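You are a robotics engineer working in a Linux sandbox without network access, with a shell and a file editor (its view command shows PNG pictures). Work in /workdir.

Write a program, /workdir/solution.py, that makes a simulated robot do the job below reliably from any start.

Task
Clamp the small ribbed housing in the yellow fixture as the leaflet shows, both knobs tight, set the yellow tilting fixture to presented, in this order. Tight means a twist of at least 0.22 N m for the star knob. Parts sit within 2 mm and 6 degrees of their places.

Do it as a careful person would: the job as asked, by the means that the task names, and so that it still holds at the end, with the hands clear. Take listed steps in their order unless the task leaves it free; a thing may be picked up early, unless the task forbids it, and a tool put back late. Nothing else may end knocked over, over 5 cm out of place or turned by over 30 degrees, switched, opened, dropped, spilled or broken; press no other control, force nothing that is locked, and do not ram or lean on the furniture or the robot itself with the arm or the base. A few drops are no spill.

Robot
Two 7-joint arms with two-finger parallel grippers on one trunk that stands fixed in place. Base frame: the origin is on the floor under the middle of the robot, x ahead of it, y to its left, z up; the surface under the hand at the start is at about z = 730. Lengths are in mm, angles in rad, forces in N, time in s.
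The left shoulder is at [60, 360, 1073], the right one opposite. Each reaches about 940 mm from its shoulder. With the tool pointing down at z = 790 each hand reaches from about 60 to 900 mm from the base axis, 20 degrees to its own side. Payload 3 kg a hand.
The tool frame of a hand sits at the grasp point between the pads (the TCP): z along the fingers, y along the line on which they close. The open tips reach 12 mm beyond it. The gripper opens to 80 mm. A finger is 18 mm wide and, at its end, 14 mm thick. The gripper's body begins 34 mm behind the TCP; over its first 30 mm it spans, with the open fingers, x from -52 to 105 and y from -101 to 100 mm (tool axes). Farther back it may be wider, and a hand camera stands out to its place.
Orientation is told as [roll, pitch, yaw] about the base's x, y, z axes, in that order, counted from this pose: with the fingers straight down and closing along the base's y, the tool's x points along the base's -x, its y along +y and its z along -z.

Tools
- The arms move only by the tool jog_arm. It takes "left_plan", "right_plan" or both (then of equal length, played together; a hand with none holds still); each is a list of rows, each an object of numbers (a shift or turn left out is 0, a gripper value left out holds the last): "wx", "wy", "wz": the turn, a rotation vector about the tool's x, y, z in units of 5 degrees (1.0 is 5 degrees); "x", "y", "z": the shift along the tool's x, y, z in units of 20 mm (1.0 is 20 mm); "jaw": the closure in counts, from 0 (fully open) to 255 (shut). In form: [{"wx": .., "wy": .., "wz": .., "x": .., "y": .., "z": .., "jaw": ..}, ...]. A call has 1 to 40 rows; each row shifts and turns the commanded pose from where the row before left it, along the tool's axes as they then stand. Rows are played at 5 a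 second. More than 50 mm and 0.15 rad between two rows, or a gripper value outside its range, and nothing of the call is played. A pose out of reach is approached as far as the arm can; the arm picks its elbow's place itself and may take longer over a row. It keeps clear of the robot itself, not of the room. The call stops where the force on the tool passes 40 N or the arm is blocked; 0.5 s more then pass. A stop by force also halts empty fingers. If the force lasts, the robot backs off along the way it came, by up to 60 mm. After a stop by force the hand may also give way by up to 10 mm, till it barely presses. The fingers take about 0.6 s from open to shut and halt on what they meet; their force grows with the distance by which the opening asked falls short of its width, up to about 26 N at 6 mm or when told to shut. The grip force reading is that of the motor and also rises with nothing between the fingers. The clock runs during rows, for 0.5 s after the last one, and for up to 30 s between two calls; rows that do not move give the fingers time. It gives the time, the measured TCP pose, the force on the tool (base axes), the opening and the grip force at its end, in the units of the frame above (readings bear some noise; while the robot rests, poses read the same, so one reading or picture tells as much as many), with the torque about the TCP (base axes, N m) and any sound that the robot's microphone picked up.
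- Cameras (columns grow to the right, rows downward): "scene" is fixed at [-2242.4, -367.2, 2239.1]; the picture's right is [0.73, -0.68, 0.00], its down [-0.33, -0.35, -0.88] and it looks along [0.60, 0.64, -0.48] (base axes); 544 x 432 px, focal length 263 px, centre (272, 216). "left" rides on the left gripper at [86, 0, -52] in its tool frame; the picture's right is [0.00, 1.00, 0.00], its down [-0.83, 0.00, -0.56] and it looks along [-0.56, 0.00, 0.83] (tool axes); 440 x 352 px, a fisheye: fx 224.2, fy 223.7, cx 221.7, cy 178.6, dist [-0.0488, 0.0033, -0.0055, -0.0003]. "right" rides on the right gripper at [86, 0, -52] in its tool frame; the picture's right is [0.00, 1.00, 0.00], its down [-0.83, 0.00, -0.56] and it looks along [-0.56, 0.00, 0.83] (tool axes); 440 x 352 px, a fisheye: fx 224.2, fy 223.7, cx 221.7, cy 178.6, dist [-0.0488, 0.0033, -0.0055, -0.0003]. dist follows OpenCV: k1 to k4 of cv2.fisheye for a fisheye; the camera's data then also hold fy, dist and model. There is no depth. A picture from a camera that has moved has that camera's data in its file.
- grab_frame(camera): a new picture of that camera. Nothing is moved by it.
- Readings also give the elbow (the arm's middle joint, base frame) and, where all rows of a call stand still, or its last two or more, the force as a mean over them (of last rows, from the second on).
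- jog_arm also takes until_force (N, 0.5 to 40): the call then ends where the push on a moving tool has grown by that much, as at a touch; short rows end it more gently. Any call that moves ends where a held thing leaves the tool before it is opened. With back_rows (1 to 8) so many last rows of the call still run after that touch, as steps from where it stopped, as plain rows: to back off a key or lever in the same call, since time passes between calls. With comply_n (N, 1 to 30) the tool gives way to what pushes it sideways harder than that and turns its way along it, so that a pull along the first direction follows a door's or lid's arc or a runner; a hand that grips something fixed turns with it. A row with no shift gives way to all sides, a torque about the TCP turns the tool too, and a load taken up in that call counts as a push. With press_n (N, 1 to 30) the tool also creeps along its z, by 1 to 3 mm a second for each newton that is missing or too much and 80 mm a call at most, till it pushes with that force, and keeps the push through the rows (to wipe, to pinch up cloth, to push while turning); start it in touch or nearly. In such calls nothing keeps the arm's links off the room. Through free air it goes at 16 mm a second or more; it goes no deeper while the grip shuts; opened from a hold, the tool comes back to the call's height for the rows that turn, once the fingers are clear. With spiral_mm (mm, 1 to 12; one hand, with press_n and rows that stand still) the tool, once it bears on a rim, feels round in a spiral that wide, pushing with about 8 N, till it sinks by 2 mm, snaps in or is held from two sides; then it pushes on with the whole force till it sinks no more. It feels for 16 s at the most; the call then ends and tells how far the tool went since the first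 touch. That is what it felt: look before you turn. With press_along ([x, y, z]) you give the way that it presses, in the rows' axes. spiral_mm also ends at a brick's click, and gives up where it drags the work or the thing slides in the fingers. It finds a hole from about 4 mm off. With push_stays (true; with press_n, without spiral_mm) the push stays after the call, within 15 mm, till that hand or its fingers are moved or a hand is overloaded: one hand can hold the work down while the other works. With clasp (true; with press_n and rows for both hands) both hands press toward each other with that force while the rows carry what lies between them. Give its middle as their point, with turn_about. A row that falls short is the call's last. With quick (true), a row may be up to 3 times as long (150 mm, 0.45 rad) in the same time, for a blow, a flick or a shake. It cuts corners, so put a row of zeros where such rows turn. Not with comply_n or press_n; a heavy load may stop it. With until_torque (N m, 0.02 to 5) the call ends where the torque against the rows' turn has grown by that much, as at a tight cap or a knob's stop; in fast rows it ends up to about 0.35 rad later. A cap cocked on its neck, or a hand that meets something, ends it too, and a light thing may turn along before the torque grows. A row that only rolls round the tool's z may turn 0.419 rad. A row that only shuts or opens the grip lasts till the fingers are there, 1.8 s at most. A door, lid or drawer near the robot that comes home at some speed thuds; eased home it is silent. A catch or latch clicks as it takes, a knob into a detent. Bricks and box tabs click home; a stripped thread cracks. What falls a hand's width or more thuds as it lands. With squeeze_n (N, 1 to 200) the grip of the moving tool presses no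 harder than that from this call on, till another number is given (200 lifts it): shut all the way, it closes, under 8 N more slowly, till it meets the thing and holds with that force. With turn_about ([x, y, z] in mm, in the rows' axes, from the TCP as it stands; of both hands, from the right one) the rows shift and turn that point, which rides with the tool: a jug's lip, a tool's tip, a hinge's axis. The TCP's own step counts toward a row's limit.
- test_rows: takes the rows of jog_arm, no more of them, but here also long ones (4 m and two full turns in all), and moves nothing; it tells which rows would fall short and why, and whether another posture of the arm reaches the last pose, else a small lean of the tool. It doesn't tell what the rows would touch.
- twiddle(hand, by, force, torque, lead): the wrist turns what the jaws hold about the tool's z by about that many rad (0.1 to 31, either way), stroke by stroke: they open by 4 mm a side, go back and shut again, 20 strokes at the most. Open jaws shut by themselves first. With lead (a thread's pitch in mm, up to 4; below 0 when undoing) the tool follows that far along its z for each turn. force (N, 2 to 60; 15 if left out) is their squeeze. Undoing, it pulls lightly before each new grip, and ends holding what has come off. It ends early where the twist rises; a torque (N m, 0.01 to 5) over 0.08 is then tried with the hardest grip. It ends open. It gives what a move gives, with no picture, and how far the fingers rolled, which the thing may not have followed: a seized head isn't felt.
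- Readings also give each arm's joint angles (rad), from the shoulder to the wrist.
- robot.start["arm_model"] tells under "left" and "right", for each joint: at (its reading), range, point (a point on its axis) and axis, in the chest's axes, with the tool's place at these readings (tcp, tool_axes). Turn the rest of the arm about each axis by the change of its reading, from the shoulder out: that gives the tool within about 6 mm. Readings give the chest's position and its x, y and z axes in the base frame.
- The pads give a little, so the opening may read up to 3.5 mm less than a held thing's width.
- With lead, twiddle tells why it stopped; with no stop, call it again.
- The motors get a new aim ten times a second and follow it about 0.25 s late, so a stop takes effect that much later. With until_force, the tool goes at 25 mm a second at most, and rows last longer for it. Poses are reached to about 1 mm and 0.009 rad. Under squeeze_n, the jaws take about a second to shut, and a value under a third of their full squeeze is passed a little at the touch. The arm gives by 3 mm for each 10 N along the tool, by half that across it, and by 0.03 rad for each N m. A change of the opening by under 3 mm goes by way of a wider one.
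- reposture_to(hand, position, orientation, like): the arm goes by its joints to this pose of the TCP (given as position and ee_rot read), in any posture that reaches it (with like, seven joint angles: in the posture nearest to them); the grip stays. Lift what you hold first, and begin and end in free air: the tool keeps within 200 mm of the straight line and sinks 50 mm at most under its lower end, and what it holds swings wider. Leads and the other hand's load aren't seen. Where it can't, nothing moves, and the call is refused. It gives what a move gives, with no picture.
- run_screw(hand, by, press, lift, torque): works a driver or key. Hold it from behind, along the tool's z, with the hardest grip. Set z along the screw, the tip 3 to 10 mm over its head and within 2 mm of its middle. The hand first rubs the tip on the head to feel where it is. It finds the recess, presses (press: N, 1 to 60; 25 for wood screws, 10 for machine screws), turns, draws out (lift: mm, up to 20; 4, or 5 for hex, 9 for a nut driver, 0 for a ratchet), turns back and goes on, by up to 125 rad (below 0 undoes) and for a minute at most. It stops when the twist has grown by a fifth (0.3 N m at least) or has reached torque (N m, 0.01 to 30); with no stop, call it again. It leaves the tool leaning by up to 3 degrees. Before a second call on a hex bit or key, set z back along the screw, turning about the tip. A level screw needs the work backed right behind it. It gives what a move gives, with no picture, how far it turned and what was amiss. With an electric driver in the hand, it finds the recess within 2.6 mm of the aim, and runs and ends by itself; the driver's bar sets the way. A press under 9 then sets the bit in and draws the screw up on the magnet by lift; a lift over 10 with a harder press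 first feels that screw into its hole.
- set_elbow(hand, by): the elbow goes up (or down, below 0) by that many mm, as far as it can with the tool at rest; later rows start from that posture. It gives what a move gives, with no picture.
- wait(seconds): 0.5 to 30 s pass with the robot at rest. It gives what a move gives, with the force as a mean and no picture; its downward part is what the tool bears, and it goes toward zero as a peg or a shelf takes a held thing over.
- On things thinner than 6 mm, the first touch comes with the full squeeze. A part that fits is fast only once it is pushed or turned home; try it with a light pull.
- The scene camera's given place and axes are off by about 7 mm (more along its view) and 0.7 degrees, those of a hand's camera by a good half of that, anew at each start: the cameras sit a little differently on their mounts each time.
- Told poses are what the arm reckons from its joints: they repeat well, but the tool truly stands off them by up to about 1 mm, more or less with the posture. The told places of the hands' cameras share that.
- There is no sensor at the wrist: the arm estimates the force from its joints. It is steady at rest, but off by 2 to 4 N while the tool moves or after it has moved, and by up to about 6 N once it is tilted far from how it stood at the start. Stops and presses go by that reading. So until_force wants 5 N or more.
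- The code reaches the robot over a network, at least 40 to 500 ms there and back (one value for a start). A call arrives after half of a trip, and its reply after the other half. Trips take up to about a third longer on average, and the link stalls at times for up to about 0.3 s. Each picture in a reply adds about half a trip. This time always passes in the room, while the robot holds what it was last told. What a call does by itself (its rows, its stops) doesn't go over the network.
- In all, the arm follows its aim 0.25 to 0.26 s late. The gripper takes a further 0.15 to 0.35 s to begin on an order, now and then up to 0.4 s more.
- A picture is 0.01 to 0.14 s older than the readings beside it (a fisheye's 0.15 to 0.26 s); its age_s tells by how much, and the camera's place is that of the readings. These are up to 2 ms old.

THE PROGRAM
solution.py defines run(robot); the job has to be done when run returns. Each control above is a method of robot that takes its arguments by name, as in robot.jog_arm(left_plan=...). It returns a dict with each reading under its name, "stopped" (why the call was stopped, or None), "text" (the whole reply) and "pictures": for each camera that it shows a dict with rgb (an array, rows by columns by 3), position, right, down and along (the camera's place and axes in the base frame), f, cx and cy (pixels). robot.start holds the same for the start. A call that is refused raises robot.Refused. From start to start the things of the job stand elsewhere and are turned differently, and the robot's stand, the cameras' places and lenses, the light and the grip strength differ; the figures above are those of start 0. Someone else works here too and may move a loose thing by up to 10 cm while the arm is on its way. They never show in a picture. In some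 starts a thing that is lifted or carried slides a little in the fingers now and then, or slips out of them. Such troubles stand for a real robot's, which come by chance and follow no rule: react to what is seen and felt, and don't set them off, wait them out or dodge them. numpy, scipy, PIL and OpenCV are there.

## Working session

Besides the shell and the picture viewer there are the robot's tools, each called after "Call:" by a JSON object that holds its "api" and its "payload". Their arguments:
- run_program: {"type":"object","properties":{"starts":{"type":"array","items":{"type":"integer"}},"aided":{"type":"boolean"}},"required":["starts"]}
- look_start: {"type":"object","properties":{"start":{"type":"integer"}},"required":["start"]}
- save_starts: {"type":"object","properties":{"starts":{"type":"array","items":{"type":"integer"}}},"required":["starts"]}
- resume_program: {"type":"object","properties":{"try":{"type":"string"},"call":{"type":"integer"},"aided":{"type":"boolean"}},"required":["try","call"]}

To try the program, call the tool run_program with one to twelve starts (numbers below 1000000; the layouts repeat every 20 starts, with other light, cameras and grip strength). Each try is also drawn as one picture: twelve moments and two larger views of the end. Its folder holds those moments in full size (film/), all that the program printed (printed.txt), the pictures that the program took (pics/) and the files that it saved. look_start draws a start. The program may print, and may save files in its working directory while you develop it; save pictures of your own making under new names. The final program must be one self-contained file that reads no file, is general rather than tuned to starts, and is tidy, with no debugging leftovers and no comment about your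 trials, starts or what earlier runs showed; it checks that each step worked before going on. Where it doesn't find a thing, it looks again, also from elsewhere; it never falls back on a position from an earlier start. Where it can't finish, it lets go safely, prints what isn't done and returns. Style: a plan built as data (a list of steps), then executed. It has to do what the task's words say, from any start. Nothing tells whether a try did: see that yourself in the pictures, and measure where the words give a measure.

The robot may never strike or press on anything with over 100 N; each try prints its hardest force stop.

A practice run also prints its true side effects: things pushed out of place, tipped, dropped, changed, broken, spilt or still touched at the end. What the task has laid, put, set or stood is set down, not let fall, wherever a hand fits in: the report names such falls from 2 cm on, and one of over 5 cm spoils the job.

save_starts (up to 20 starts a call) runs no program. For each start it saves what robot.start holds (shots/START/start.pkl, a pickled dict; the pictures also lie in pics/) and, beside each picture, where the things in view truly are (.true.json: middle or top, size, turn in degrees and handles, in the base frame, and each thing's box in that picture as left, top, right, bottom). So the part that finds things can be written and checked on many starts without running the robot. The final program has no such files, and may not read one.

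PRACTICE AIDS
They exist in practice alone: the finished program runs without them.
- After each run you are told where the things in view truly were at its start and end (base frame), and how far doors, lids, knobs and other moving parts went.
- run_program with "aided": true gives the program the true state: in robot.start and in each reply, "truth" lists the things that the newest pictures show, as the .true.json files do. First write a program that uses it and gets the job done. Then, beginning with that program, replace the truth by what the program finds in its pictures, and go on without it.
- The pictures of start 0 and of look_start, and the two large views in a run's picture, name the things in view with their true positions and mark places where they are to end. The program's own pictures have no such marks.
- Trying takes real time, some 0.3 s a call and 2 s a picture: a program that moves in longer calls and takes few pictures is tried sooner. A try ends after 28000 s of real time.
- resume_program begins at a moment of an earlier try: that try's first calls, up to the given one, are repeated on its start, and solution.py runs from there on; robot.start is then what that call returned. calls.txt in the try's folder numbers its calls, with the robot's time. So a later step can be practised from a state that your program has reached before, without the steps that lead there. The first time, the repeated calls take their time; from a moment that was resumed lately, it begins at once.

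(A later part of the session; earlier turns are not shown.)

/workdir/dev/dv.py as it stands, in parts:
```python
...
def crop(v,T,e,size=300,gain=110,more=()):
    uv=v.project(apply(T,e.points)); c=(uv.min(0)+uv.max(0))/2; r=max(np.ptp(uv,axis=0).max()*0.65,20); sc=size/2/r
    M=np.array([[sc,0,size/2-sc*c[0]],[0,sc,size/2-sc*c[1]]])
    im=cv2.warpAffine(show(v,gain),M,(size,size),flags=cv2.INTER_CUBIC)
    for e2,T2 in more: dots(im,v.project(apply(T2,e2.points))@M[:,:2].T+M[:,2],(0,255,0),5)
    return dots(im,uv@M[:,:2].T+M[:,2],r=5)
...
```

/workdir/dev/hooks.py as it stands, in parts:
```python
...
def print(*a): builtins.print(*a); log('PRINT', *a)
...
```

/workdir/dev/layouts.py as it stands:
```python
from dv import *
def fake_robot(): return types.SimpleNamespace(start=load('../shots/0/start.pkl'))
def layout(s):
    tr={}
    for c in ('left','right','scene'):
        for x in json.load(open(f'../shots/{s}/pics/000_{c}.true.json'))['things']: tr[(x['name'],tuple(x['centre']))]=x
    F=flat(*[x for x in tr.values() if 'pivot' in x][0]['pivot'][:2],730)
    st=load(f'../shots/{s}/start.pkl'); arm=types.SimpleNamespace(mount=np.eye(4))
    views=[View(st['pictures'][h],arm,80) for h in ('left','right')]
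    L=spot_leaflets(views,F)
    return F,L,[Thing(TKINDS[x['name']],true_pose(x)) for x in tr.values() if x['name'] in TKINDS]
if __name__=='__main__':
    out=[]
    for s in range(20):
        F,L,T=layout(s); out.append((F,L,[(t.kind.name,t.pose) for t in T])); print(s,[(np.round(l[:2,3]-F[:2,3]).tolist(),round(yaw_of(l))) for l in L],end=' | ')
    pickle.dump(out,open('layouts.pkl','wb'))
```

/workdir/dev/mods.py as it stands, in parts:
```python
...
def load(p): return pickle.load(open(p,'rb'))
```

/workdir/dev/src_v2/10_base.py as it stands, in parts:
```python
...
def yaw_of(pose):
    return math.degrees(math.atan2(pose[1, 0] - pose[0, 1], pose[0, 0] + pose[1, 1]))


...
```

View /workdir/dev/a.png

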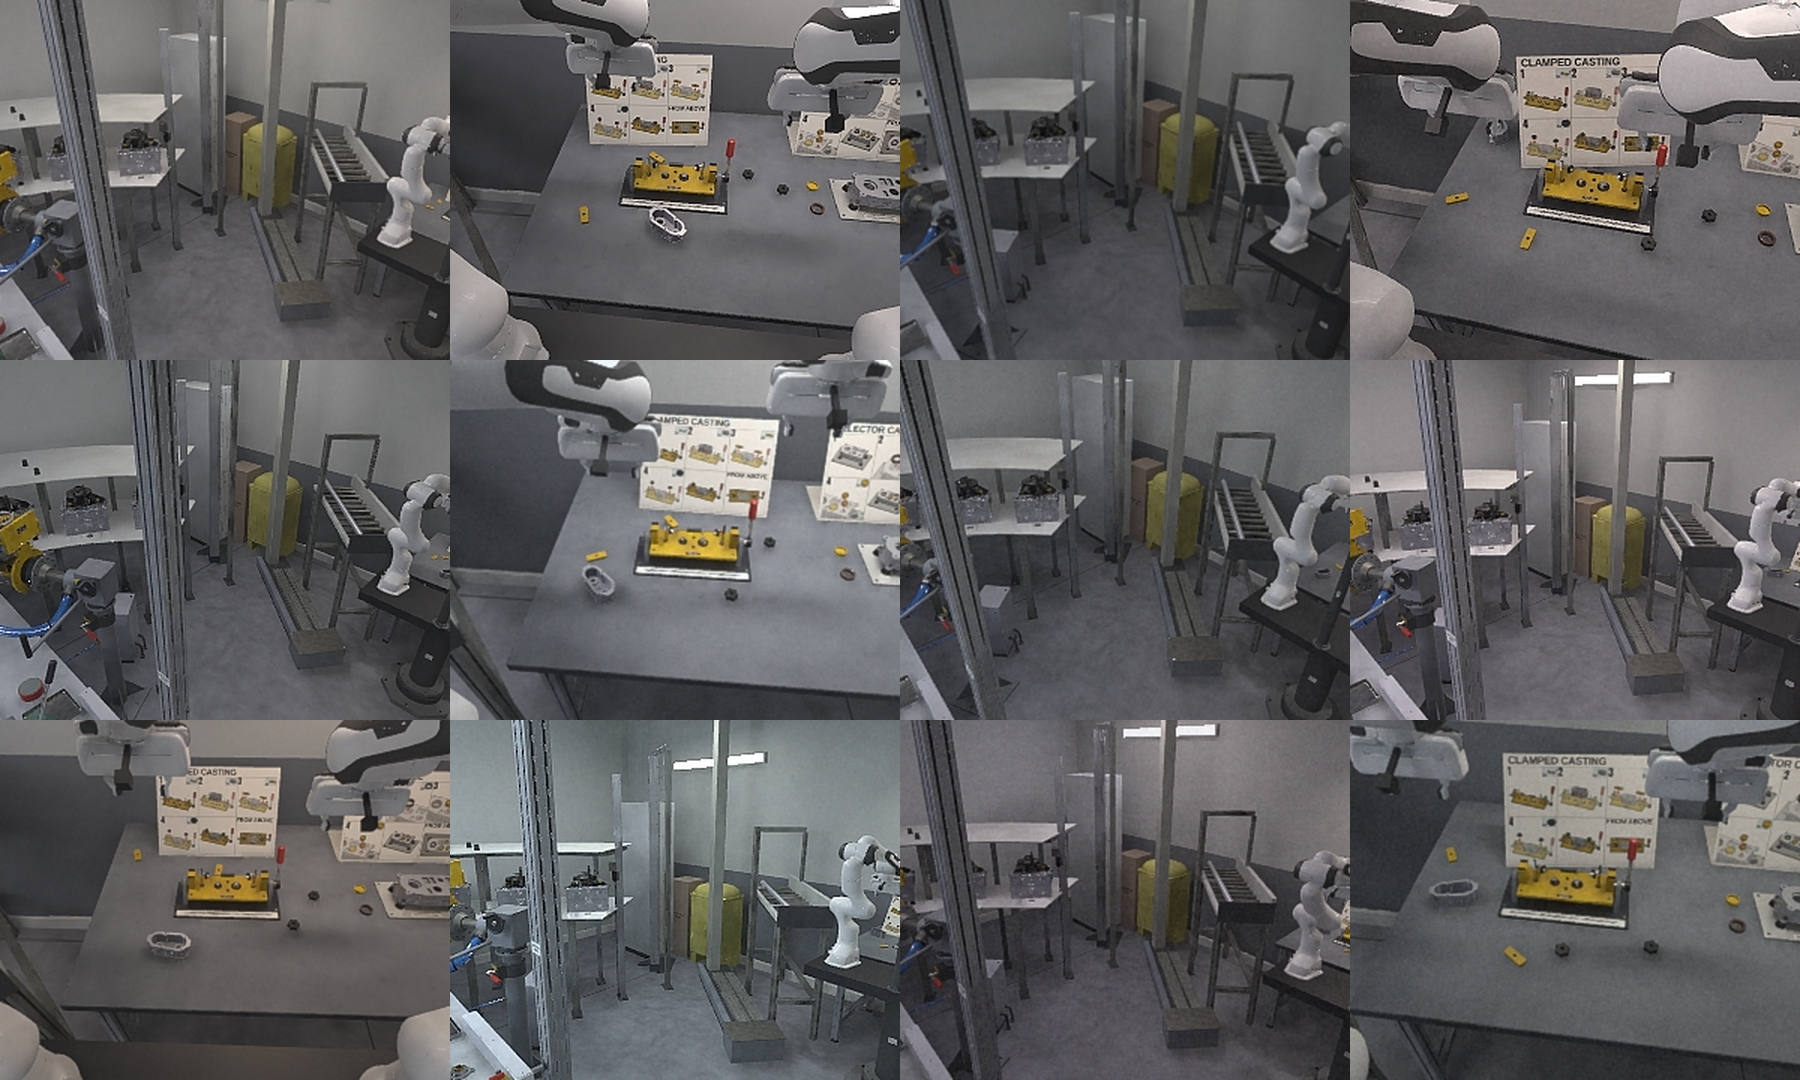

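```bash
cd /workdir; cat > solution.py <<'E'
import numpy as np
from PIL import Image
def run(robot):
    s=robot.start
    for k in s:
        if k.startswith('left') or k.startswith('right_pos') or k.startswith('right_el'): print(k, s[k])
    print(s['text'][-600:])
    p=robot.grab_frame(camera='scene')['pictures']['scene']; Image.fromarray(np.asarray(p['rgb'],np.uint8)).save('sc.png')
    print({k:v for k,v in p.items() if k!='rgb'})
    r=robot.set_elbow(hand='left',by=300); print(r['left_elbow'],r['left_joint angles'],r['text'][-300:])
    p=robot.grab_frame(camera='scene')['pictures']['scene']; Image.fromarray(np.asarray(p['rgb'],np.uint8)).save('sc2.png')
E
```

```text
(no output)
```

Call:
{"api": "resume_program", "payload": {"try": "040_start25", "call": 158}}

```text
start 25: the program ran to its end; ended at 261 s after 3 calls; force stops 0; side effects: none; picture: runs/041_start25/film.png
truly, at the start (base frame, mm): small ribbed housing middle [531.0, 229.0, 752.0], turned -135.0 degrees; clamp strap middle [648.0, 262.0, 735.0], turned 115.0 degrees; clamp strap middle [821.0, 54.0, 735.0], turned 36.0 degrees; star knob middle [533.0, -123.0, 740.0], turned 164.0 degrees; star knob middle [742.0, -249.0, 740.0], turned 132.0 degrees; yellow tilting fixture middle [681.0, -32.0, 795.0], turned to -0.0 degrees (shut 0.0, open 40.0); oil seal middle [638.0, -453.0, 736.0], turned -90.0 degrees; wide bore plug middle [723.0, -453.0, 738.0], turned -90.0 degrees
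truly, at the end (base frame, mm): small ribbed housing middle [531.0, 229.0, 752.0], turned -135.0 degrees; clamp strap middle [648.0, 262.0, 735.0], turned 115.0 degrees; clamp strap middle [821.0, 54.0, 735.0], turned 36.0 degrees; star knob middle [537.0, -30.0, 740.0], turned 168.0 degrees; star knob middle [416.0, -21.0, 743.0], turned 44.0 degrees; yellow tilting fixture middle [681.0, -32.0, 795.0], turned to -0.0 degrees (shut 0.0, open 40.0); oil seal middle [638.0, -453.0, 736.0], turned -90.0 degrees
truly, parts that move: yellow tilting fixture turns from 0 (shut) to 40 (open) degrees: -0 at the start, -0 to -0 on the way, -0 at the end
left_position [419.3, 13.0, 861.4]
left_ee_rot [0.517, 0.327, -2.791]
left_contact_force [2.1, -0.7, 1.9]
left_torque [-0.02, 0.27, -0.11]
left_gripper_width 0.0
left_gripper_force 26.4
left_joint angles [2.32, -1.208, -1.777, 2.541, -2.164, 0.895, -0.862]
left_elbow [324.0, 526.1, 1170.0]
right_position [418.9, -441.9, 1098.3]
right_elbow [12.1, -193.1, 1349.9]
left joints allow a turn about the tool's z of [3.316, -3.142]
ight_torque: [-0.13, -0.17, -0.06]
right_gripper_width: 79.6
right_gripper_force: 0.0
right_joint angles: [-0.997, -0.745, 0.656, 2.536, 0.45, 1.272, -0.621]
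right_elbow: [12.1, -193.1, 1349.9]
left joints allow a turn about the tool's z of: [3.316, -3.142]
the left forearm leant on something, up to 19 N
chest position: [-0.0, -0.1, 1073.0]
chest axes: [[1.0, -0.0001, 0.0001], [0.0001, 1.0, 0.0001], [-0.0001, -0.0001, 1.0]]
head pan, tilt: [0.101, 0.744]
stops so far: 1
stopped in row 31 (left hand): the arm was blocked (forearm on something outside); the commanded pose is now the measured one
{'position': array([ -75.4,    8.8, 1514.9]), 'right': array([ 1.009e-01, -9.949e-01, -1.000e-04]), 'down': array([-0.6738, -0.0682, -0.7358]), 'along': array([ 0.732 ,  0.0743, -0.6772]), 'f': 263.1, 'cx': 272.0, 'cy': 216.0, 'age_s': 0.03}
[254.1, 362.1, 1336.0] [2.775, -0.457, -2.175, 2.419, -2.203, 0.269, -0.288] s: [-0.997, -0.745, 0.656, 2.536, 0.45, 1.272, -0.621]
right_elbow: [12.1, -192.9, 1349.1]
the left forearm leant on something, up to 12 N
chest position: [-0.0, -0.2, 1073.0]
chest axes: [[1.0, 0.0, 0.0001], [0.0, 1.0, 0.0001], [-0.0001, -0.0001, 1.0]]
head pan, tilt: [0.101, 0.744]
stops so far: 1
```

```bash
cd /workdir; python -c "
from PIL import Image, ImageDraw
import numpy as np, json
a=Image.open('runs/041_start25/sc.png').convert('RGB').resize((1088,864),Image.LANCZOS)
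pos=np.array([-75.4,8.8,1514.9]);R=np.array([[.1009,-.9949,0],[-.6738,-.0682,-.7358],[.732,.0743,-.6772]])
d=ImageDraw.Draw(a)
def pr(p):
    q=R@(np.array(p)-pos); return 2*(272+263.1*q[0]/q[2]),2*(216+263.1*q[1]/q[2])
x,y=pr([324,526,1170]); d.ellipse((x-5,y-5,x+5,y+5),outline='red')
b=Image.open('shots/0/pics/000_scene.png').convert('RGB').crop((300,110,520,330)).resize((864,864),Image.LANCZOS)
S=Image.new('RGB',(1088+864,864)); S.paste(a,(0,0)); S.paste(b,(1088,0)); S.save('dev/a.png')
"
```

```text
(no output)
```

View /workdir/dev/a.png

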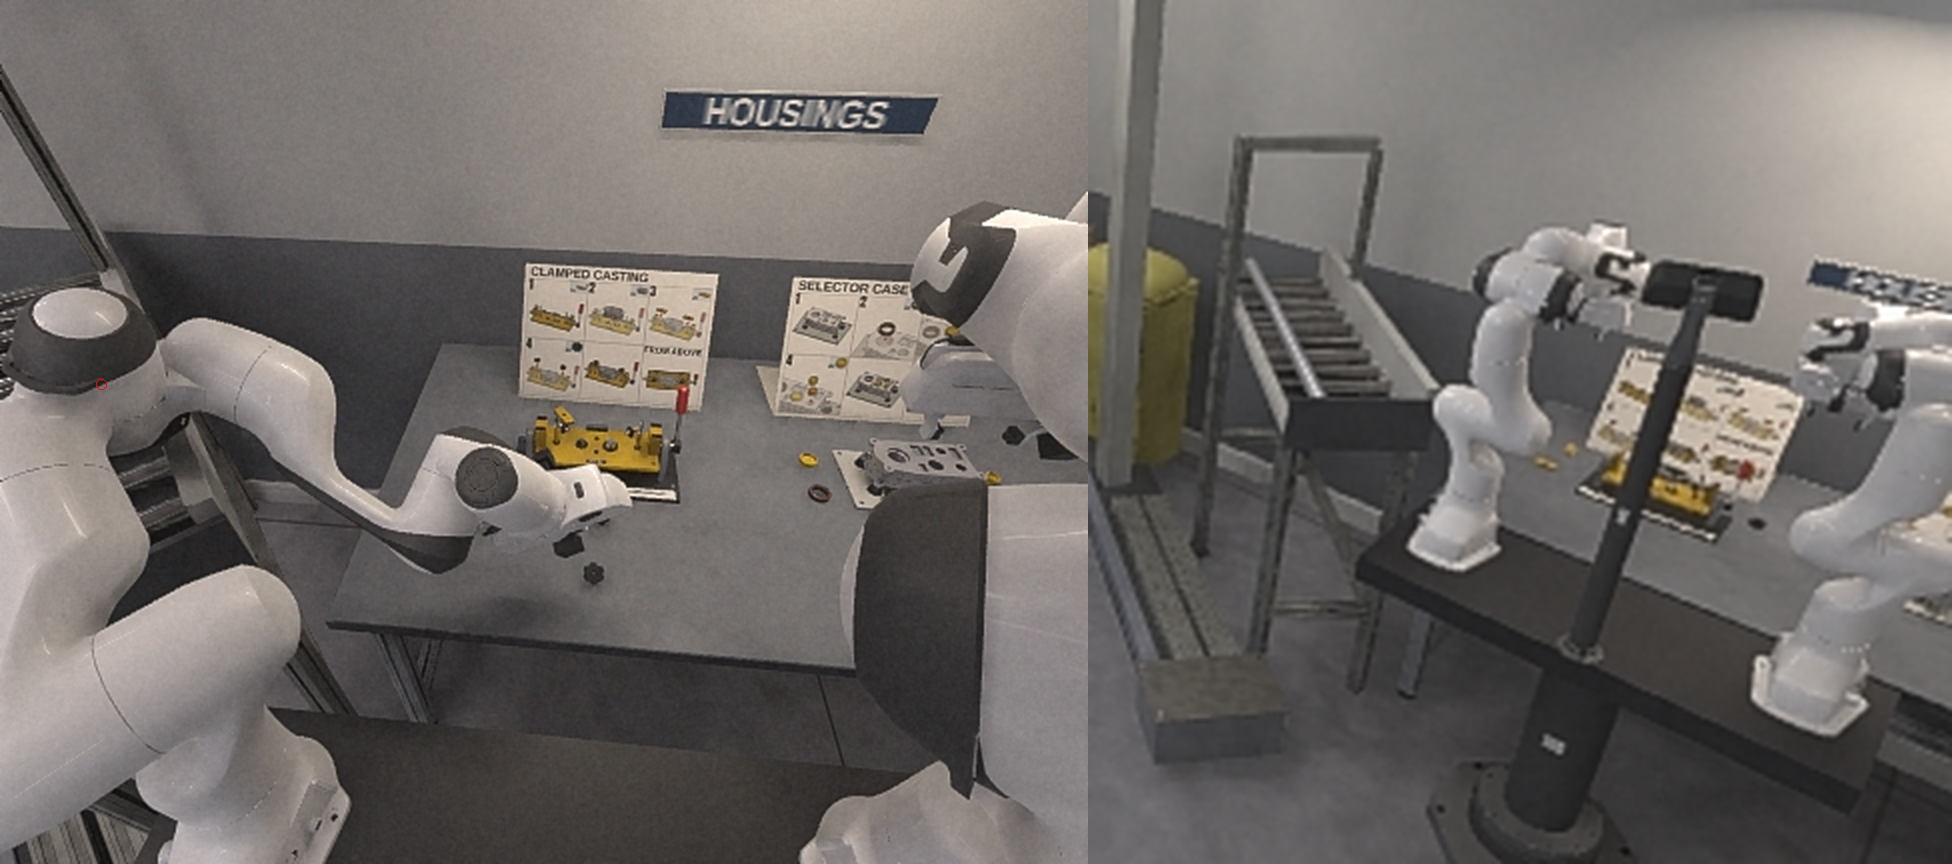

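```bash
cd /workdir; cat > dev/t44.py <<'E'
import numpy as np, json
c=json.load(open('shots/0/pics/000_scene.json')); print(c)
pos=np.array(c['position']);R=np.array([c['right'],c['down'],c['along']])
def ray(u,v):
    u=(u-1088)/3.927+300; v=v/3.927+110
    return R.T@np.array([(u-c['cx'])/c['f'],(v-c['cy'])/c['f'],1])
def floor(u,v,z=0):
    r=ray(u,v); return pos+r*(z-pos[2])/r[2]
for n,p in dict(nearR=(1357,692),nearL=(1258,655),farL=(1200,556),table=(1405,697)).items(): print(n,floor(*p).round())
f=floor(1357,692)
for n,p in dict(topR=(1437,392),topR2=(1430,402),botR=(1425,447),topL=(1290,400)).items():
    print(n,[floor(*p,z).round() for z in (900,1000,1050,1100,1150)])
E
python dev/t44.py; cd dev; python -c "
from layouts import *
for s,(F,L,T) in enumerate(load('layouts.pkl')): print(s,F[:2,3].round(),round(yaw_of(F),1),[(l[:2,3].round().tolist(),round(yaw_of(l))) for l in L])"
```

```text
{'position': [-2242.4, -367.2, 2239.1], 'right': [0.7315, -0.6819, 0.0], 'down': [-0.3275, -0.3513, -0.8771], 'along': [0.5981, 0.6416, -0.4803], 'f': 263.3, 'cx': 272.0, 'cy': 216.0, 'age_s': 0.045}
nearR [199. 567.   0.]
nearL [120. 865.   0.]
farL [ 416. 1307.    0.]
table [286. 458.   0.]
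topR [array([468., 644., 900.]), array([ 266.,  569., 1000.]), array([ 164.,  531., 1050.]), array([  63.,  493., 1100.]), array([ -38.,  455., 1150.])]
topR2 [array([396., 629., 900.]), array([ 199.,  555., 1000.]), array([ 100.,  518., 1050.]), array([   2.,  480., 1100.]), array([ -97.,  443., 1150.])]
botR [array([150., 522., 900.]), array([ -29.,  456., 1000.]), array([-118.,  423., 1050.]), array([-208.,  390., 1100.]), array([-297.,  356., 1150.])]
topL [array([123., 900., 900.]), array([ -54.,  805., 1000.]), array([-142.,  758., 1050.]), array([-231.,  711., 1100.]), array([-319.,  663., 1150.])]
0 [578.  82.] 0.0 [([774.0, 109.0], 2), ([774.0, -517.0], 0)]
1 [578.  32.] 0.0 [([783.0, 135.0], 5)]
2 [628. -18.] 0.0 [([835.0, -1.0], 0)]
3 [578.  82.] 0.0 [([778.0, -505.0], 1), ([706.0, 98.0], 13)]
4 [628. -18.] 0.0 [([755.0, 32.0], -6)]
5 [678. -18.] 0.0 [([875.0, -42.0], -3), ([867.0, -621.0], 0)]
6 [628.  32.] 0.0 [([819.0, 67.0], 2), ([822.0, -570.0], 0)]
7 [628.  82.] 0.0 [([825.0, 150.0], 0), ([827.0, -521.0], 0)]
8 [628. -18.] 0.0 [([839.0, 21.0], 0), ([823.0, -621.0], 0)]
9 [628.  82.] 0.0 [([822.0, 206.0], -2), ([821.0, -521.0], 0)]
10 [628. 232.] 0.0 [([831.0, 262.0], -1), ([822.0, -362.0], -1)]
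11 [678.  82.] 0.0 [([807.0, 53.0], 7)]
12 [728.  82.] 0.0 [([941.0, 128.0], -1), ([934.0, -520.0], 0)]
13 [578.  82.] 0.0 [([709.0, 169.0], 9)]
14 [678.  82.] 0.0 [([882.0, 115.0], 0), ([869.0, -518.0], 0)]
15 [678. -18.] 0.0 [([888.0, 18.0], 0), ([877.0, -622.0], 1)]
16 [728. -68.] 0.0 [([921.0, 17.0], -4), ([928.0, -672.0], 2)]
17 [578.  82.] 0.0 [([771.0, 83.0], 4), ([769.0, -517.0], 0)]
18 [628.  32.] 0.0 [([821.0, 94.0], 0), ([823.0, -568.0], 1)]
19 [628. -18.] 0.0 [([825.0, 14.0], -3)]
```

```bash
cd /workdir; python -c "
from PIL import Image, ImageDraw
import numpy as np, json
S=Image.new('RGB',(1950,1000))
for k,(s,box) in enumerate(((10,(320,140,450,340)),(9,(310,140,440,340)),(7,(315,130,445,330)))):
    c=json.load(open(f'shots/{s}/pics/000_scene.json')); print(s,c)
    b=Image.open(f'shots/{s}/pics/000_scene.png').convert('RGB').crop(box).resize((650,1000),Image.LANCZOS)
    S.paste(b,(650*k,0))
S.save('dev/a.png')
for s in range(20): print(s,json.load(open(f'shots/{s}/pics/000_scene.json'))['position'],end='; ')
"
```

```text
10 {'position': [-2156.7, -392.4, 1962.3], 'right': [0.753, -0.658, 0.0], 'down': [-0.2546, -0.2914, -0.9221], 'along': [0.6067, 0.6944, -0.387], 'f': 260.7, 'cx': 272.0, 'cy': 216.0, 'age_s': 0.115}
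9 {'position': [-2318.2, -542.9, 1651.0], 'right': [0.732, -0.6813, 0.0], 'down': [-0.1709, -0.1836, -0.968], 'along': [0.6595, 0.7086, -0.2508], 'f': 262.3, 'cx': 272.0, 'cy': 216.0, 'age_s': 0.041}
7 {'position': [-2274.6, -432.9, 1957.3], 'right': [0.7281, -0.6855, 0.0], 'down': [-0.2597, -0.2758, -0.9255], 'along': [0.6344, 0.6738, -0.3788], 'f': 261.9, 'cx': 272.0, 'cy': 216.0, 'age_s': 0.098}
0 [-2242.4, -367.2, 2239.1]; 1 [-82.6, 8.6, 1503.4]; 2 [-2074.3, -556.0, 2319.7]; 3 [-81.3, 17.5, 1507.3]; 4 [-2342.7, -232.5, 2316.5]; 5 [-77.6, 6.5, 1510.5]; 6 [-2033.2, -494.6, 2310.1]; 7 [-2274.6, -432.9, 1957.3]; 8 [-80.2, 2.0, 1506.1]; 9 [-2318.2, -542.9, 1651.0]; 10 [-2156.7, -392.4, 1962.3]; 11 [-79.3, 9.6, 1508.3]; 12 [-77.2, -4.6, 1511.1]; 13 [-85.4, 21.3, 1502.8]; 14 [-77.2, 11.4, 1512.0]; 15 [123.7, -847.6, 2276.6]; 16 [-77.8, 3.7, 1510.0]; 17 [-81.5, 17.3, 1505.0]; 18 [-1856.8, -658.1, 2292.7]; 19 [-83.3, -12.6, 1503.1]; 
```

View /workdir/dev/a.png

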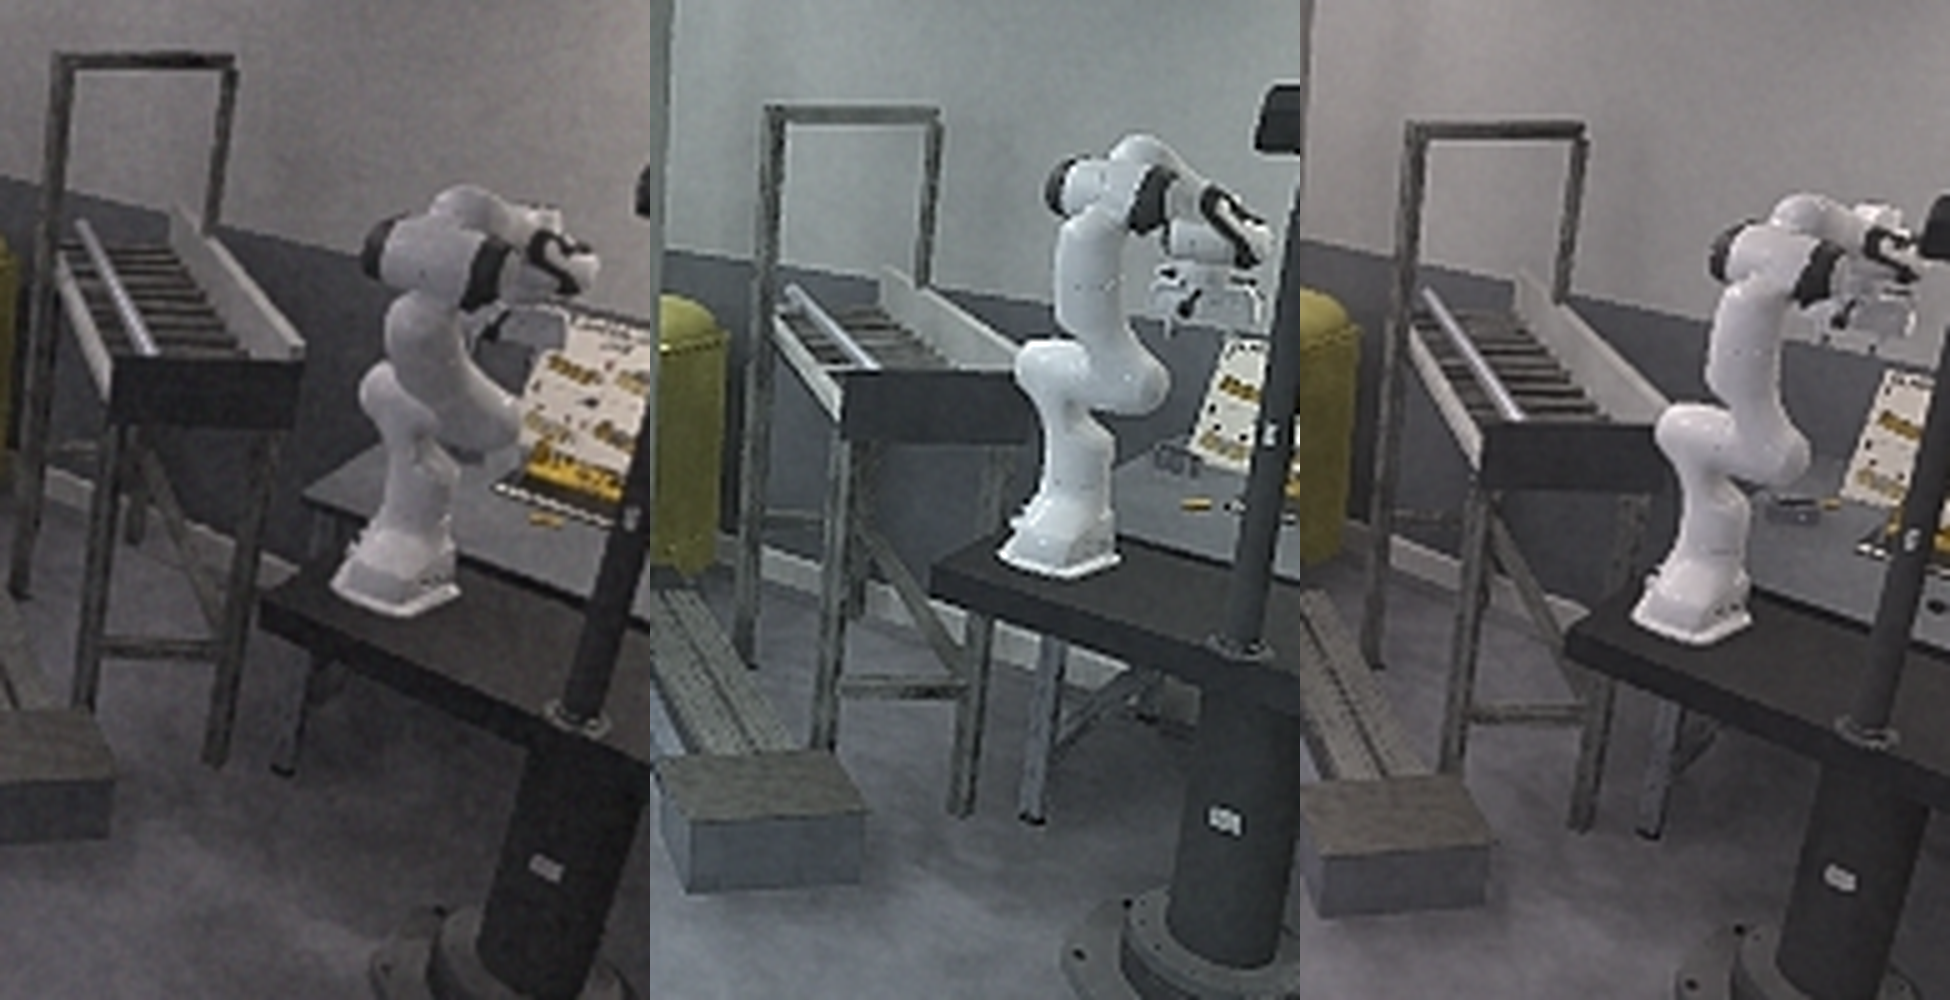

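```bash
cd /workdir; python -c "
from PIL import Image, ImageDraw
import numpy as np, json
S=Image.new('RGB',(2000,1080))
for k,(s,box) in enumerate(((16,(0,60,200,420)),(19,(0,60,200,420)),(15,None))):
    im=Image.open(f'shots/{s}/pics/000_scene.png').convert('RGB')
    b=im.crop(box).resize((600,1080),Image.LANCZOS) if box else im.crop((0,0,400,432)).resize((800,864),Image.LANCZOS)
    S.paste(b,(600*k,0))
S.save('dev/a.png')
"
```

```text
(no output)
```

View /workdir/dev/a.png

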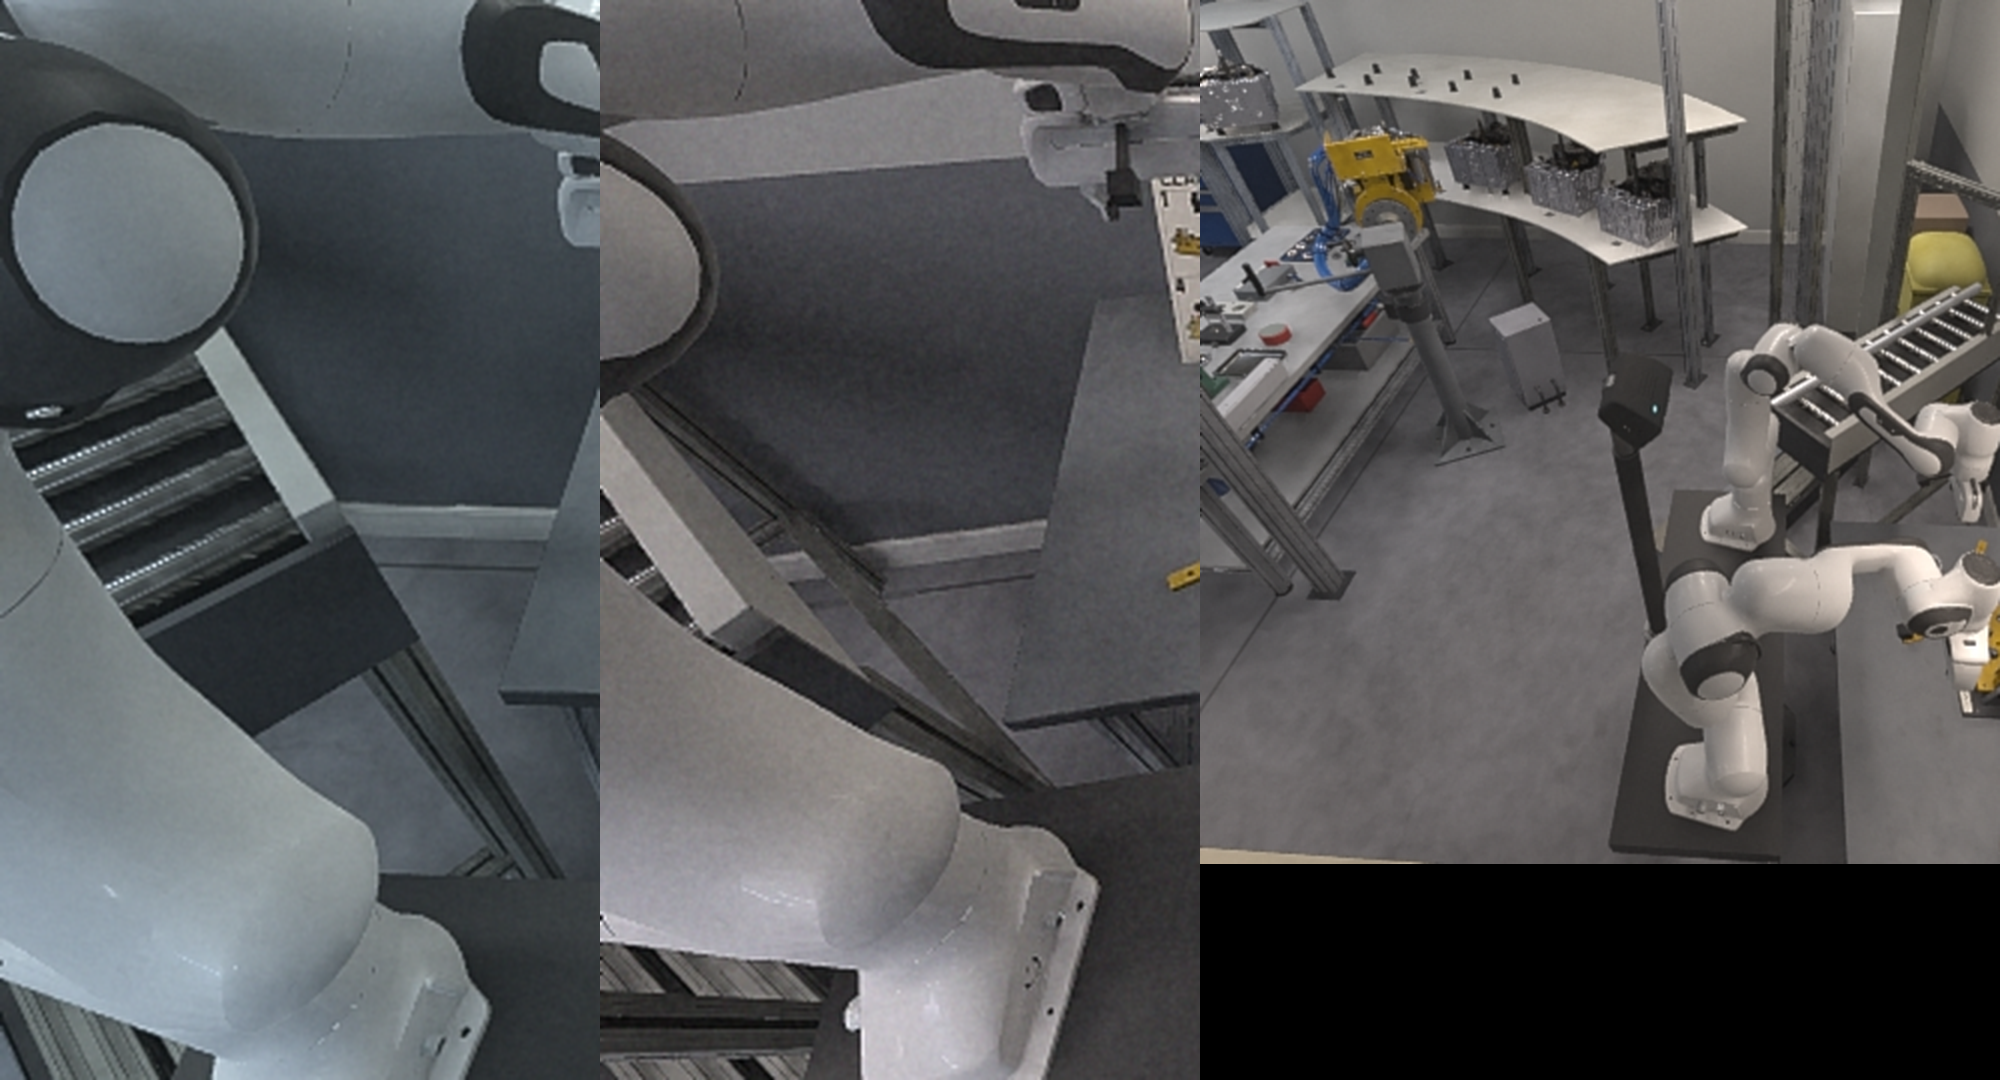

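```bash
cd /workdir/dev; cat > t44.py <<'E'
from layouts import *
import json
Ls=load('layouts.pkl')
def ray(s,u,v):
    c=json.load(open(f'../shots/{s}/pics/000_scene.json')); R=np.array([c['right'],c['down'],c['along']])
    r=R.T@np.array([(u-c['cx'])/c['f'],(v-c['cy'])/c['f'],1])
    return np.array(c['position'])-[*Ls[s][0][:2,3],0], r/np.linalg.norm(r)
def tri(obs):
    A=0;b=0; rs=[ray(*o) for o in obs]
    for p,r in rs:
        M=(np.eye(3)-np.outer(r,r))/(np.linalg.norm(p-[-360,480,1000])**2); A=A+M; b=b+M@p
    X=np.linalg.solve(A,b); return X.round(), [round(np.linalg.norm(np.cross(X-p,r))) for p,r in rs]
h16=lambda u,v:(16,u/3,v/3+60); h19=lambda u,v:(19,(u-600)/3,v/3+60); o15=lambda u,v:(15,(u-1200)/2,v/2)
f10=lambda u,v:(10,u/5+320,v/5+140); f9=lambda u,v:(9,(u-650)/5+310,v/5+140); f7=lambda u,v:(7,(u-1300)/5+315,v/5+130)
print('rail near top R',tri([h16(335,499),h19(752,607),o15(1834,428),f10(303,345)]))
print('board top R',tri([h16(357,535),h19(778,628),o15(1829,441),f10(301,362)]))
print('board bottom R',tri([h16(418,638),h19(895,707),o15(1828,476),f10(296,428)]))
print('board top L',tri([o15(1776,411),f10(113,361),f9(841,371),f7(1483,421)]))
print('far post top L',tri([o15(1908,162),f10(55,53),f9(765,103),f7(1408,122)]))
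print('far left rail',tri([o15(1972,287),f10(80,222),f9(790,287),f7(1424,290)]))
# rail's upper outer edge: intersect planes
def plane(a,b):
    (p,r),(_,q)=ray(*a),ray(*b); n=np.cross(r,q); return n/np.linalg.norm(n)
ns=np.array([plane(h16(335,499),h16(225,330)),plane(h19(752,607),h19(628,395)),plane(f10(303,345),f10(205,235)),plane(o15(1834,428),o15(1990,330))])
d=np.linalg.svd(ns)[2][-1]; print(d, ns@d, np.degrees(np.arctan2(d[1],d[0])), np.degrees(np.arcsin(d[2])))
E
python t44.py
```

```text
rail near top R (array([-382.,  477., 1027.]), [7, 1, 37, 7])
board top R (array([-392.,  469.,  999.]), [11, 6, 26, 11])
board bottom R (array([-396.,  465.,  850.]), [7, 2, 37, 3])
board top L (array([-542.,  765.,  928.]), [38, 39, 55, 7])
far post top L (array([-140., 1299., 1485.]), [14, 20, 20, 40])
far left rail (array([ 217., 1428.,  965.]), [12, 18, 20, 37])
[ 0.73  0.68 -0.04] [ 0.02 -0.04  0.    0.02] 43.11315098641418 -2.0763890948325554
```

```bash
cd /workdir; grep -c "leant" runs/0*/log.txt | grep -v ":0"; grep -h -B3 "leant" runs/039_start{96,116}/log.txt | cut -c1-200 | head -30; grep -h "  elbow" runs/039*/log.txt | python -c "
import sys,re,numpy as np
rows=[[float(x) for x in re.findall(r'-?\d+\.?\d*',l.split('elbow')[1])] for l in sys.stdin]
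r=np.array(rows); L=r[r[:,1]>-50]; print(len(r),len(L))
d=np.linalg.norm(L[:,:3]-L[:,4:7],axis=1); 
for x in L[np.argsort(-d)[:25]]: print(x.round(1).tolist())
"
```

```text
runs/029_start40/log.txt:4
runs/029_start56/log.txt:7
runs/036_start72/log.txt:17
runs/036_start76/log.txt:7
runs/039_start116/log.txt:4
runs/039_start96/log.txt:2
runs/040_start22/log.txt:10
runs/040_start25/log.txt:27
runs/040_start29/log.txt:13
[96 192s]   stop left  the force on the tool changed by as much as was a [859.0, 25.0, 759.0] F [ 2.3  1.4 -0.8] T [-0.26  0.15 -0.04] w 0.0
[96 192s]   feel left 9.1 
[97 196s]   stop left  the arm was blocked (forearm on something outside [866.0, 77.0, 761.0] F [-0.3  1.1  0. ] T [-0.11  0.1   0.11] w 0.0
[97 196s]   TEXT the left forearm leant on something, up to 36 N
--
[126 275s]   stop left  the force on the tool changed by as much as was a [857.0, 83.0, 760.0] F [-0.1  1.7  1. ] T [-0.19 -0.02  0.06] w 0.0
[126 275s]   feel left 9.4 
[127 277s]   stop left  the arm was blocked (forearm on something outside [864.0, 88.0, 764.0] F [ 0.3  2.  -1.4] T [-0.26  0.07 -0.02] w 0.0
[127 277s]   TEXT the left forearm leant on something, up to 30 N
--
[96 167s]   stop left  the force on the tool changed by as much as was a [860.0, 24.0, 759.0] F [ 2.7 -1.1  1.7] T [ 0.22  0.18 -0.12] w 0.0
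[96 167s]   feel left 9.1 
[97 171s]   stop left  the arm was blocked (hand on something outside);  [859.0, 84.0, 759.0] F [ 1.3 -2.   0.1] T [ 0.38  0.02 -0.03] w 0.0
[97 171s]   TEXT the left forearm leant on something, up to 18 N
[98 172s]   stop left  the arm was blocked; the commanded pose is now th [857.0, 84.0, 762.0] F [ 1.5 -0.5  1.8] T [ 0.29  0.11 -0.12] w 0.0
[98 172s]   TEXT the left forearm leant on something, up to 16 N
[99 173s]   TEXT the left forearm leant on something, up to 13 N
[99 173s] PRINT   trouble: the left arm was stopped: stopped in row 2 (left hand): the arm was blocked; the commanded pose is now the measured one
[99 173s] recover 
[99 173s] look_for 
[101 174s]   TEXT the left forearm leant on something, up to 5 N
46 23
[375.1, 296.1, 1130.0, -0.6, 357.9, 247.9, 1145.0, -0.0]
[378.9, 312.0, 1122.3, -0.8, 365.1, 269.1, 1145.0, -0.3]
[379.8, 313.0, 1118.1, -0.9, 368.1, 273.7, 1141.2, -0.4]
[378.0, 290.1, 1101.1, -0.4, 364.9, 251.9, 1117.1, 0.2]
[379.1, 336.0, 1138.9, -0.4, 371.0, 303.0, 1154.1, 0.1]
[380.9, 344.9, 1131.1, -0.5, 373.9, 313.2, 1148.0, -0.0]
[380.2, 300.1, 1097.9, -0.4, 372.1, 272.0, 1114.9, 0.1]
[382.1, 306.1, 1092.0, -0.4, 375.1, 282.1, 1107.0, -0.0]
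[380.9, 300.0, 1078.2, -0.5, 375.8, 279.0, 1091.8, -0.2]
[358.1, 298.1, 1192.0, 0.3, 360.0, 319.9, 1195.9, 0.1]
[357.9, 299.0, 1192.0, 0.3, 360.0, 318.9, 1196.0, 0.1]
[377.9, 288.8, 1101.0, -0.2, 374.0, 277.0, 1107.0, -0.0]
[375.1, 305.9, 1142.0, -0.3, 375.0, 306.0, 1141.2, -0.3]
[358.9, 300.9, 1192.1, 0.3, 358.9, 300.9, 1192.1, 0.3]
[366.0, 248.0, 1097.8, -0.0, 366.0, 248.0, 1097.8, -0.0]
[359.9, 246.9, 1137.0, -0.2, 359.9, 246.9, 1137.0, -0.2]
[325.0, 240.9, 1223.1, -0.0, 325.0, 240.9, 1223.1, -0.0]
[317.0, 360.0, 1275.0, -0.3, 317.0, 360.0, 1275.0, -0.3]
[355.0, 229.0, 1123.0, -0.5, 355.0, 229.0, 1123.0, -0.5]
[369.1, 274.0, 1136.2, -0.3, 369.1, 274.0, 1136.2, -0.3]
[374.9, 310.0, 1143.0, -0.3, 374.9, 310.0, 1143.0, -0.3]
[370.9, 296.0, 1148.1, -0.2, 370.9, 296.0, 1148.1, -0.2]
[366.8, 261.0, 1122.1, -0.3, 366.8, 261.0, 1122.1, -0.3]
```

```bash
cd /workdir; for r in 029_start40 029_start56 036_start72 036_start76 039_start96 039_start116; do echo == $r; grep -E "leant|blocked" runs/$r/log.txt | grep -v PRINT | cut -c1-130 | head -8; done; grep -E "  elbow|blocked" runs/039_start96/log.txt | cut -c1-140 | head -12; grep -E "  elbow" runs/039_start{92,132,112}/log.txt | cut -c1-140 | head -22
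```

```text
== 029_start40
[124 198s]   stop left  the arm was blocked (forearm on s [721.0, -4.0, 756.0] F [ 0.1 -0.2  1.9] T [-0.03 -0.05  0.01] w 57.6
[124 198s]   TEXT the left forearm leant on something, up to 11 N
[125 200s]   stop left  the arm was blocked (forearm on s [721.0, -5.0, 755.0] F [-0.1  2.1  1. ] T [-0.16  0.02  0.02] w 57.6
[125 200s]   TEXT the left forearm leant on something, up to 29 N
[126 201s]   TEXT the left forearm leant on something, up to 9 N
[127 203s]   TEXT the left forearm leant on something, up to 8 N
== 029_start56
[94 201s]   stop left  the arm was blocked; the commande [881.0, 90.0, 818.0] F [ 0.6 -0.7 -1.3] T [-0.03 -0.01  0.11] w 79.9
[94 201s]   TEXT the left forearm leant on something, up to 22 N
[98 204s]   stop left  the arm was blocked (forearm on s [882.0, 88.0, 819.0] F [ 2.8 -1.1  0.3] T [ 0.16  0.15 -0.06] w 79.9
[98 204s]   TEXT the left forearm leant on something, up to 29 N
[102 208s]   stop left  the arm was blocked (forearm on s [891.0, 79.0, 827.0] F [ 0.2 -0.1 -1.8] T [-0.06 -0.06 -0.12] w 79.9
[102 208s]   TEXT the left forearm leant on something, up to 35 N
[106 212s]   stop left  the arm was blocked (forearm on s [895.0, 73.0, 809.0] F [ 2.4  0.1 -0.6] T [-0.13  0.16 -0.17] w 79.9
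[106 212s]   TEXT the left forearm leant on something, up to 46 N
== 036_start72
[88 175s]   TEXT the left wrist leant on something, up to 12 N
[89 177s]   stop left  the arm was blocked (hand on some [851.0, 9.0, 763.0] F [-0.7 -1.   1.5] T [ 0.06 -0.09  0.13] w 0.0
[89 177s]   TEXT the left wrist leant on something, up to 18 N
[90 179s]   TEXT the left wrist leant on something, up to 41 N
[91 180s]   stop left  the arm was blocked (hand on some [856.0, 9.0, 766.0] F [-2.2 -1.5 -0.5] T [-0.07 -0.3   0.1 ] w 0.0
[91 180s]   TEXT the left wrist leant on something, up to 44 N
[92 181s]   stop left  the arm was blocked; the commande [846.0, 9.0, 760.0] F [1. 0. 1.] T [-0.11  0.1  -0.19] w 0.0
[92 181s]   TEXT the left wrist leant on something, up to 26 N
== 036_start76
[113 213s]   stop left  the arm was blocked (upper arm on [857.0, 23.0, 812.0] F [1.6 0.7 0.3] T [-0.24  0.2   0.01] w 0.0
[113 213s]   TEXT the left upper arm leant on something, up to 42 N
[114 214s]   stop left  the arm was blocked (upper arm on [859.0, 24.0, 814.0] F [0.9 0.4 0. ] T [-0.24  0.12 -0.11] w 0.0
[114 214s]   TEXT the left upper arm leant on something, up to 40 N
[115 215s]   stop left  the arm was blocked (upper arm on [860.0, 25.0, 815.0] F [ 1.5 -0.1  0.4] T [-0.22  0.23 -0.14] w 0.0
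[115 215s]   TEXT the left upper arm leant on something, up to 41 N
[117 216s]   TEXT the left upper arm leant on something, up to 6 N
[138 274s]   stop left  the arm was blocked (upper arm on [860.0, 22.0, 775.0] F [-0.4 -1.1 -0.3] T [-0.04  0.14  0.05] w 0.0
== 039_start96
[97 196s]   stop left  the arm was blocked (forearm on something outside [866.0, 77.0, 761.0] F [-0.3  1.1  0. ] T [-0.11  0.1   0
[97 196s]   TEXT the left forearm leant on something, up to 36 N
[127 277s]   stop left  the arm was blocked (forearm on something outside [864.0, 88.0, 764.0] F [ 0.3  2.  -1.4] T [-0.26  0.07 -
[127 277s]   TEXT the left forearm leant on something, up to 30 N
== 039_start116
[97 171s]   stop left  the arm was blocked (hand on something outside);  [859.0, 84.0, 759.0] F [ 1.3 -2.   0.1] T [ 0.38  0.02 -0
[97 171s]   TEXT the left forearm leant on something, up to 18 N
[98 172s]   stop left  the arm was blocked; the commanded pose is now th [857.0, 84.0, 762.0] F [ 1.5 -0.5  1.8] T [ 0.29  0.11 -0
[98 172s]   TEXT the left forearm leant on something, up to 16 N
[99 173s]   TEXT the left forearm leant on something, up to 13 N
[101 174s]   TEXT the left forearm leant on something, up to 5 N
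[92 184s]   elbow [ 380.9  300.  1078.2] -0.513 -> [ 375.8  279.  1091.8] -0.152
[97 196s]   stop left  the arm was blocked (forearm on something outside [866.0, 77.0, 761.0] F [-0.3  1.1  0. ] T [-0.11  0.1   0.11] w 0.0
[121 266s]   elbow [ 380.9  344.9 1131.1] -0.468 -> [ 373.9  313.2 1148. ] -0.019
[127 277s]   stop left  the arm was blocked (forearm on something outside [864.0, 88.0, 764.0] F [ 0.3  2.  -1.4] T [-0.26  0.07 -0.02] w 0.
[149 322s]   elbow [ 366.8  261.  1122.1] -0.279 -> [ 366.8  261.  1122.1] -0.278
[261 556s]   elbow [ 369.1 -282.  1145.2] -0.038 -> [ 369.1 -282.  1145.2] -0.038
[310 658s]   elbow [ 349.9 -248.  1171.9] 0.141 -> [ 349.9 -248.  1171.9] 0.143
runs/039_start92/log.txt:[63 104s]   elbow [ 358.1  298.1 1192. ] 0.297 -> [ 360.   319.9 1195.9] 0.119
runs/039_start92/log.txt:[89 145s]   elbow [ 378.   290.1 1101.1] -0.428 -> [ 364.9  251.9 1117.1] 0.154
runs/039_start92/log.txt:[119 202s]   elbow [ 370.9  296.  1148.1] -0.155 -> [ 370.9  296.  1148.1] -0.155
runs/039_start92/log.txt:[256 447s]   elbow [ 382.  -366.  1128.1] -0.874 -> [ 371. -314. 1162.] -0.34
runs/039_start92/log.txt:[283 490s]   elbow [ 370.  -318.  1168.1] -0.38 -> [ 364.2 -299.  1173.9] -0.206
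runs/039_start132/log.txt:[66 106s]   elbow [ 358.9  300.9 1192.1] 0.26 -> [ 358.9  300.9 1192.1] 0.26
runs/039_start132/log.txt:[92 147s]   elbow [ 377.9  288.8 1101. ] -0.202 -> [ 374.  277. 1107.] -0.007
runs/039_start132/log.txt:[121 201s]   elbow [ 374.9  310.  1143. ] -0.311 -> [ 374.9  310.  1143. ] -0.311
runs/039_start132/log.txt:[289 500s]   elbow [ 375.1 -329.9 1153.2] -0.503 -> [ 373.1 -319.9 1158. ] -0.398
runs/039_start112/log.txt:[63 108s]   elbow [ 357.9  299.  1192. ] 0.291 -> [ 360.   318.9 1196. ] 0.12
runs/039_start112/log.txt:[89 153s]   elbow [ 380.2  300.1 1097.9] -0.396 -> [ 372.1  272.  1114.9] 0.051
runs/039_start112/log.txt:[119 211s]   elbow [ 375.1  305.9 1142. ] -0.271 -> [ 375.   306.  1141.2] -0.271
runs/039_start112/log.txt:[163 284s]   elbow [ 354.9 -307.  1201.9] 0.363 -> [ 354.9 -307.  1201.9] 0.363
```

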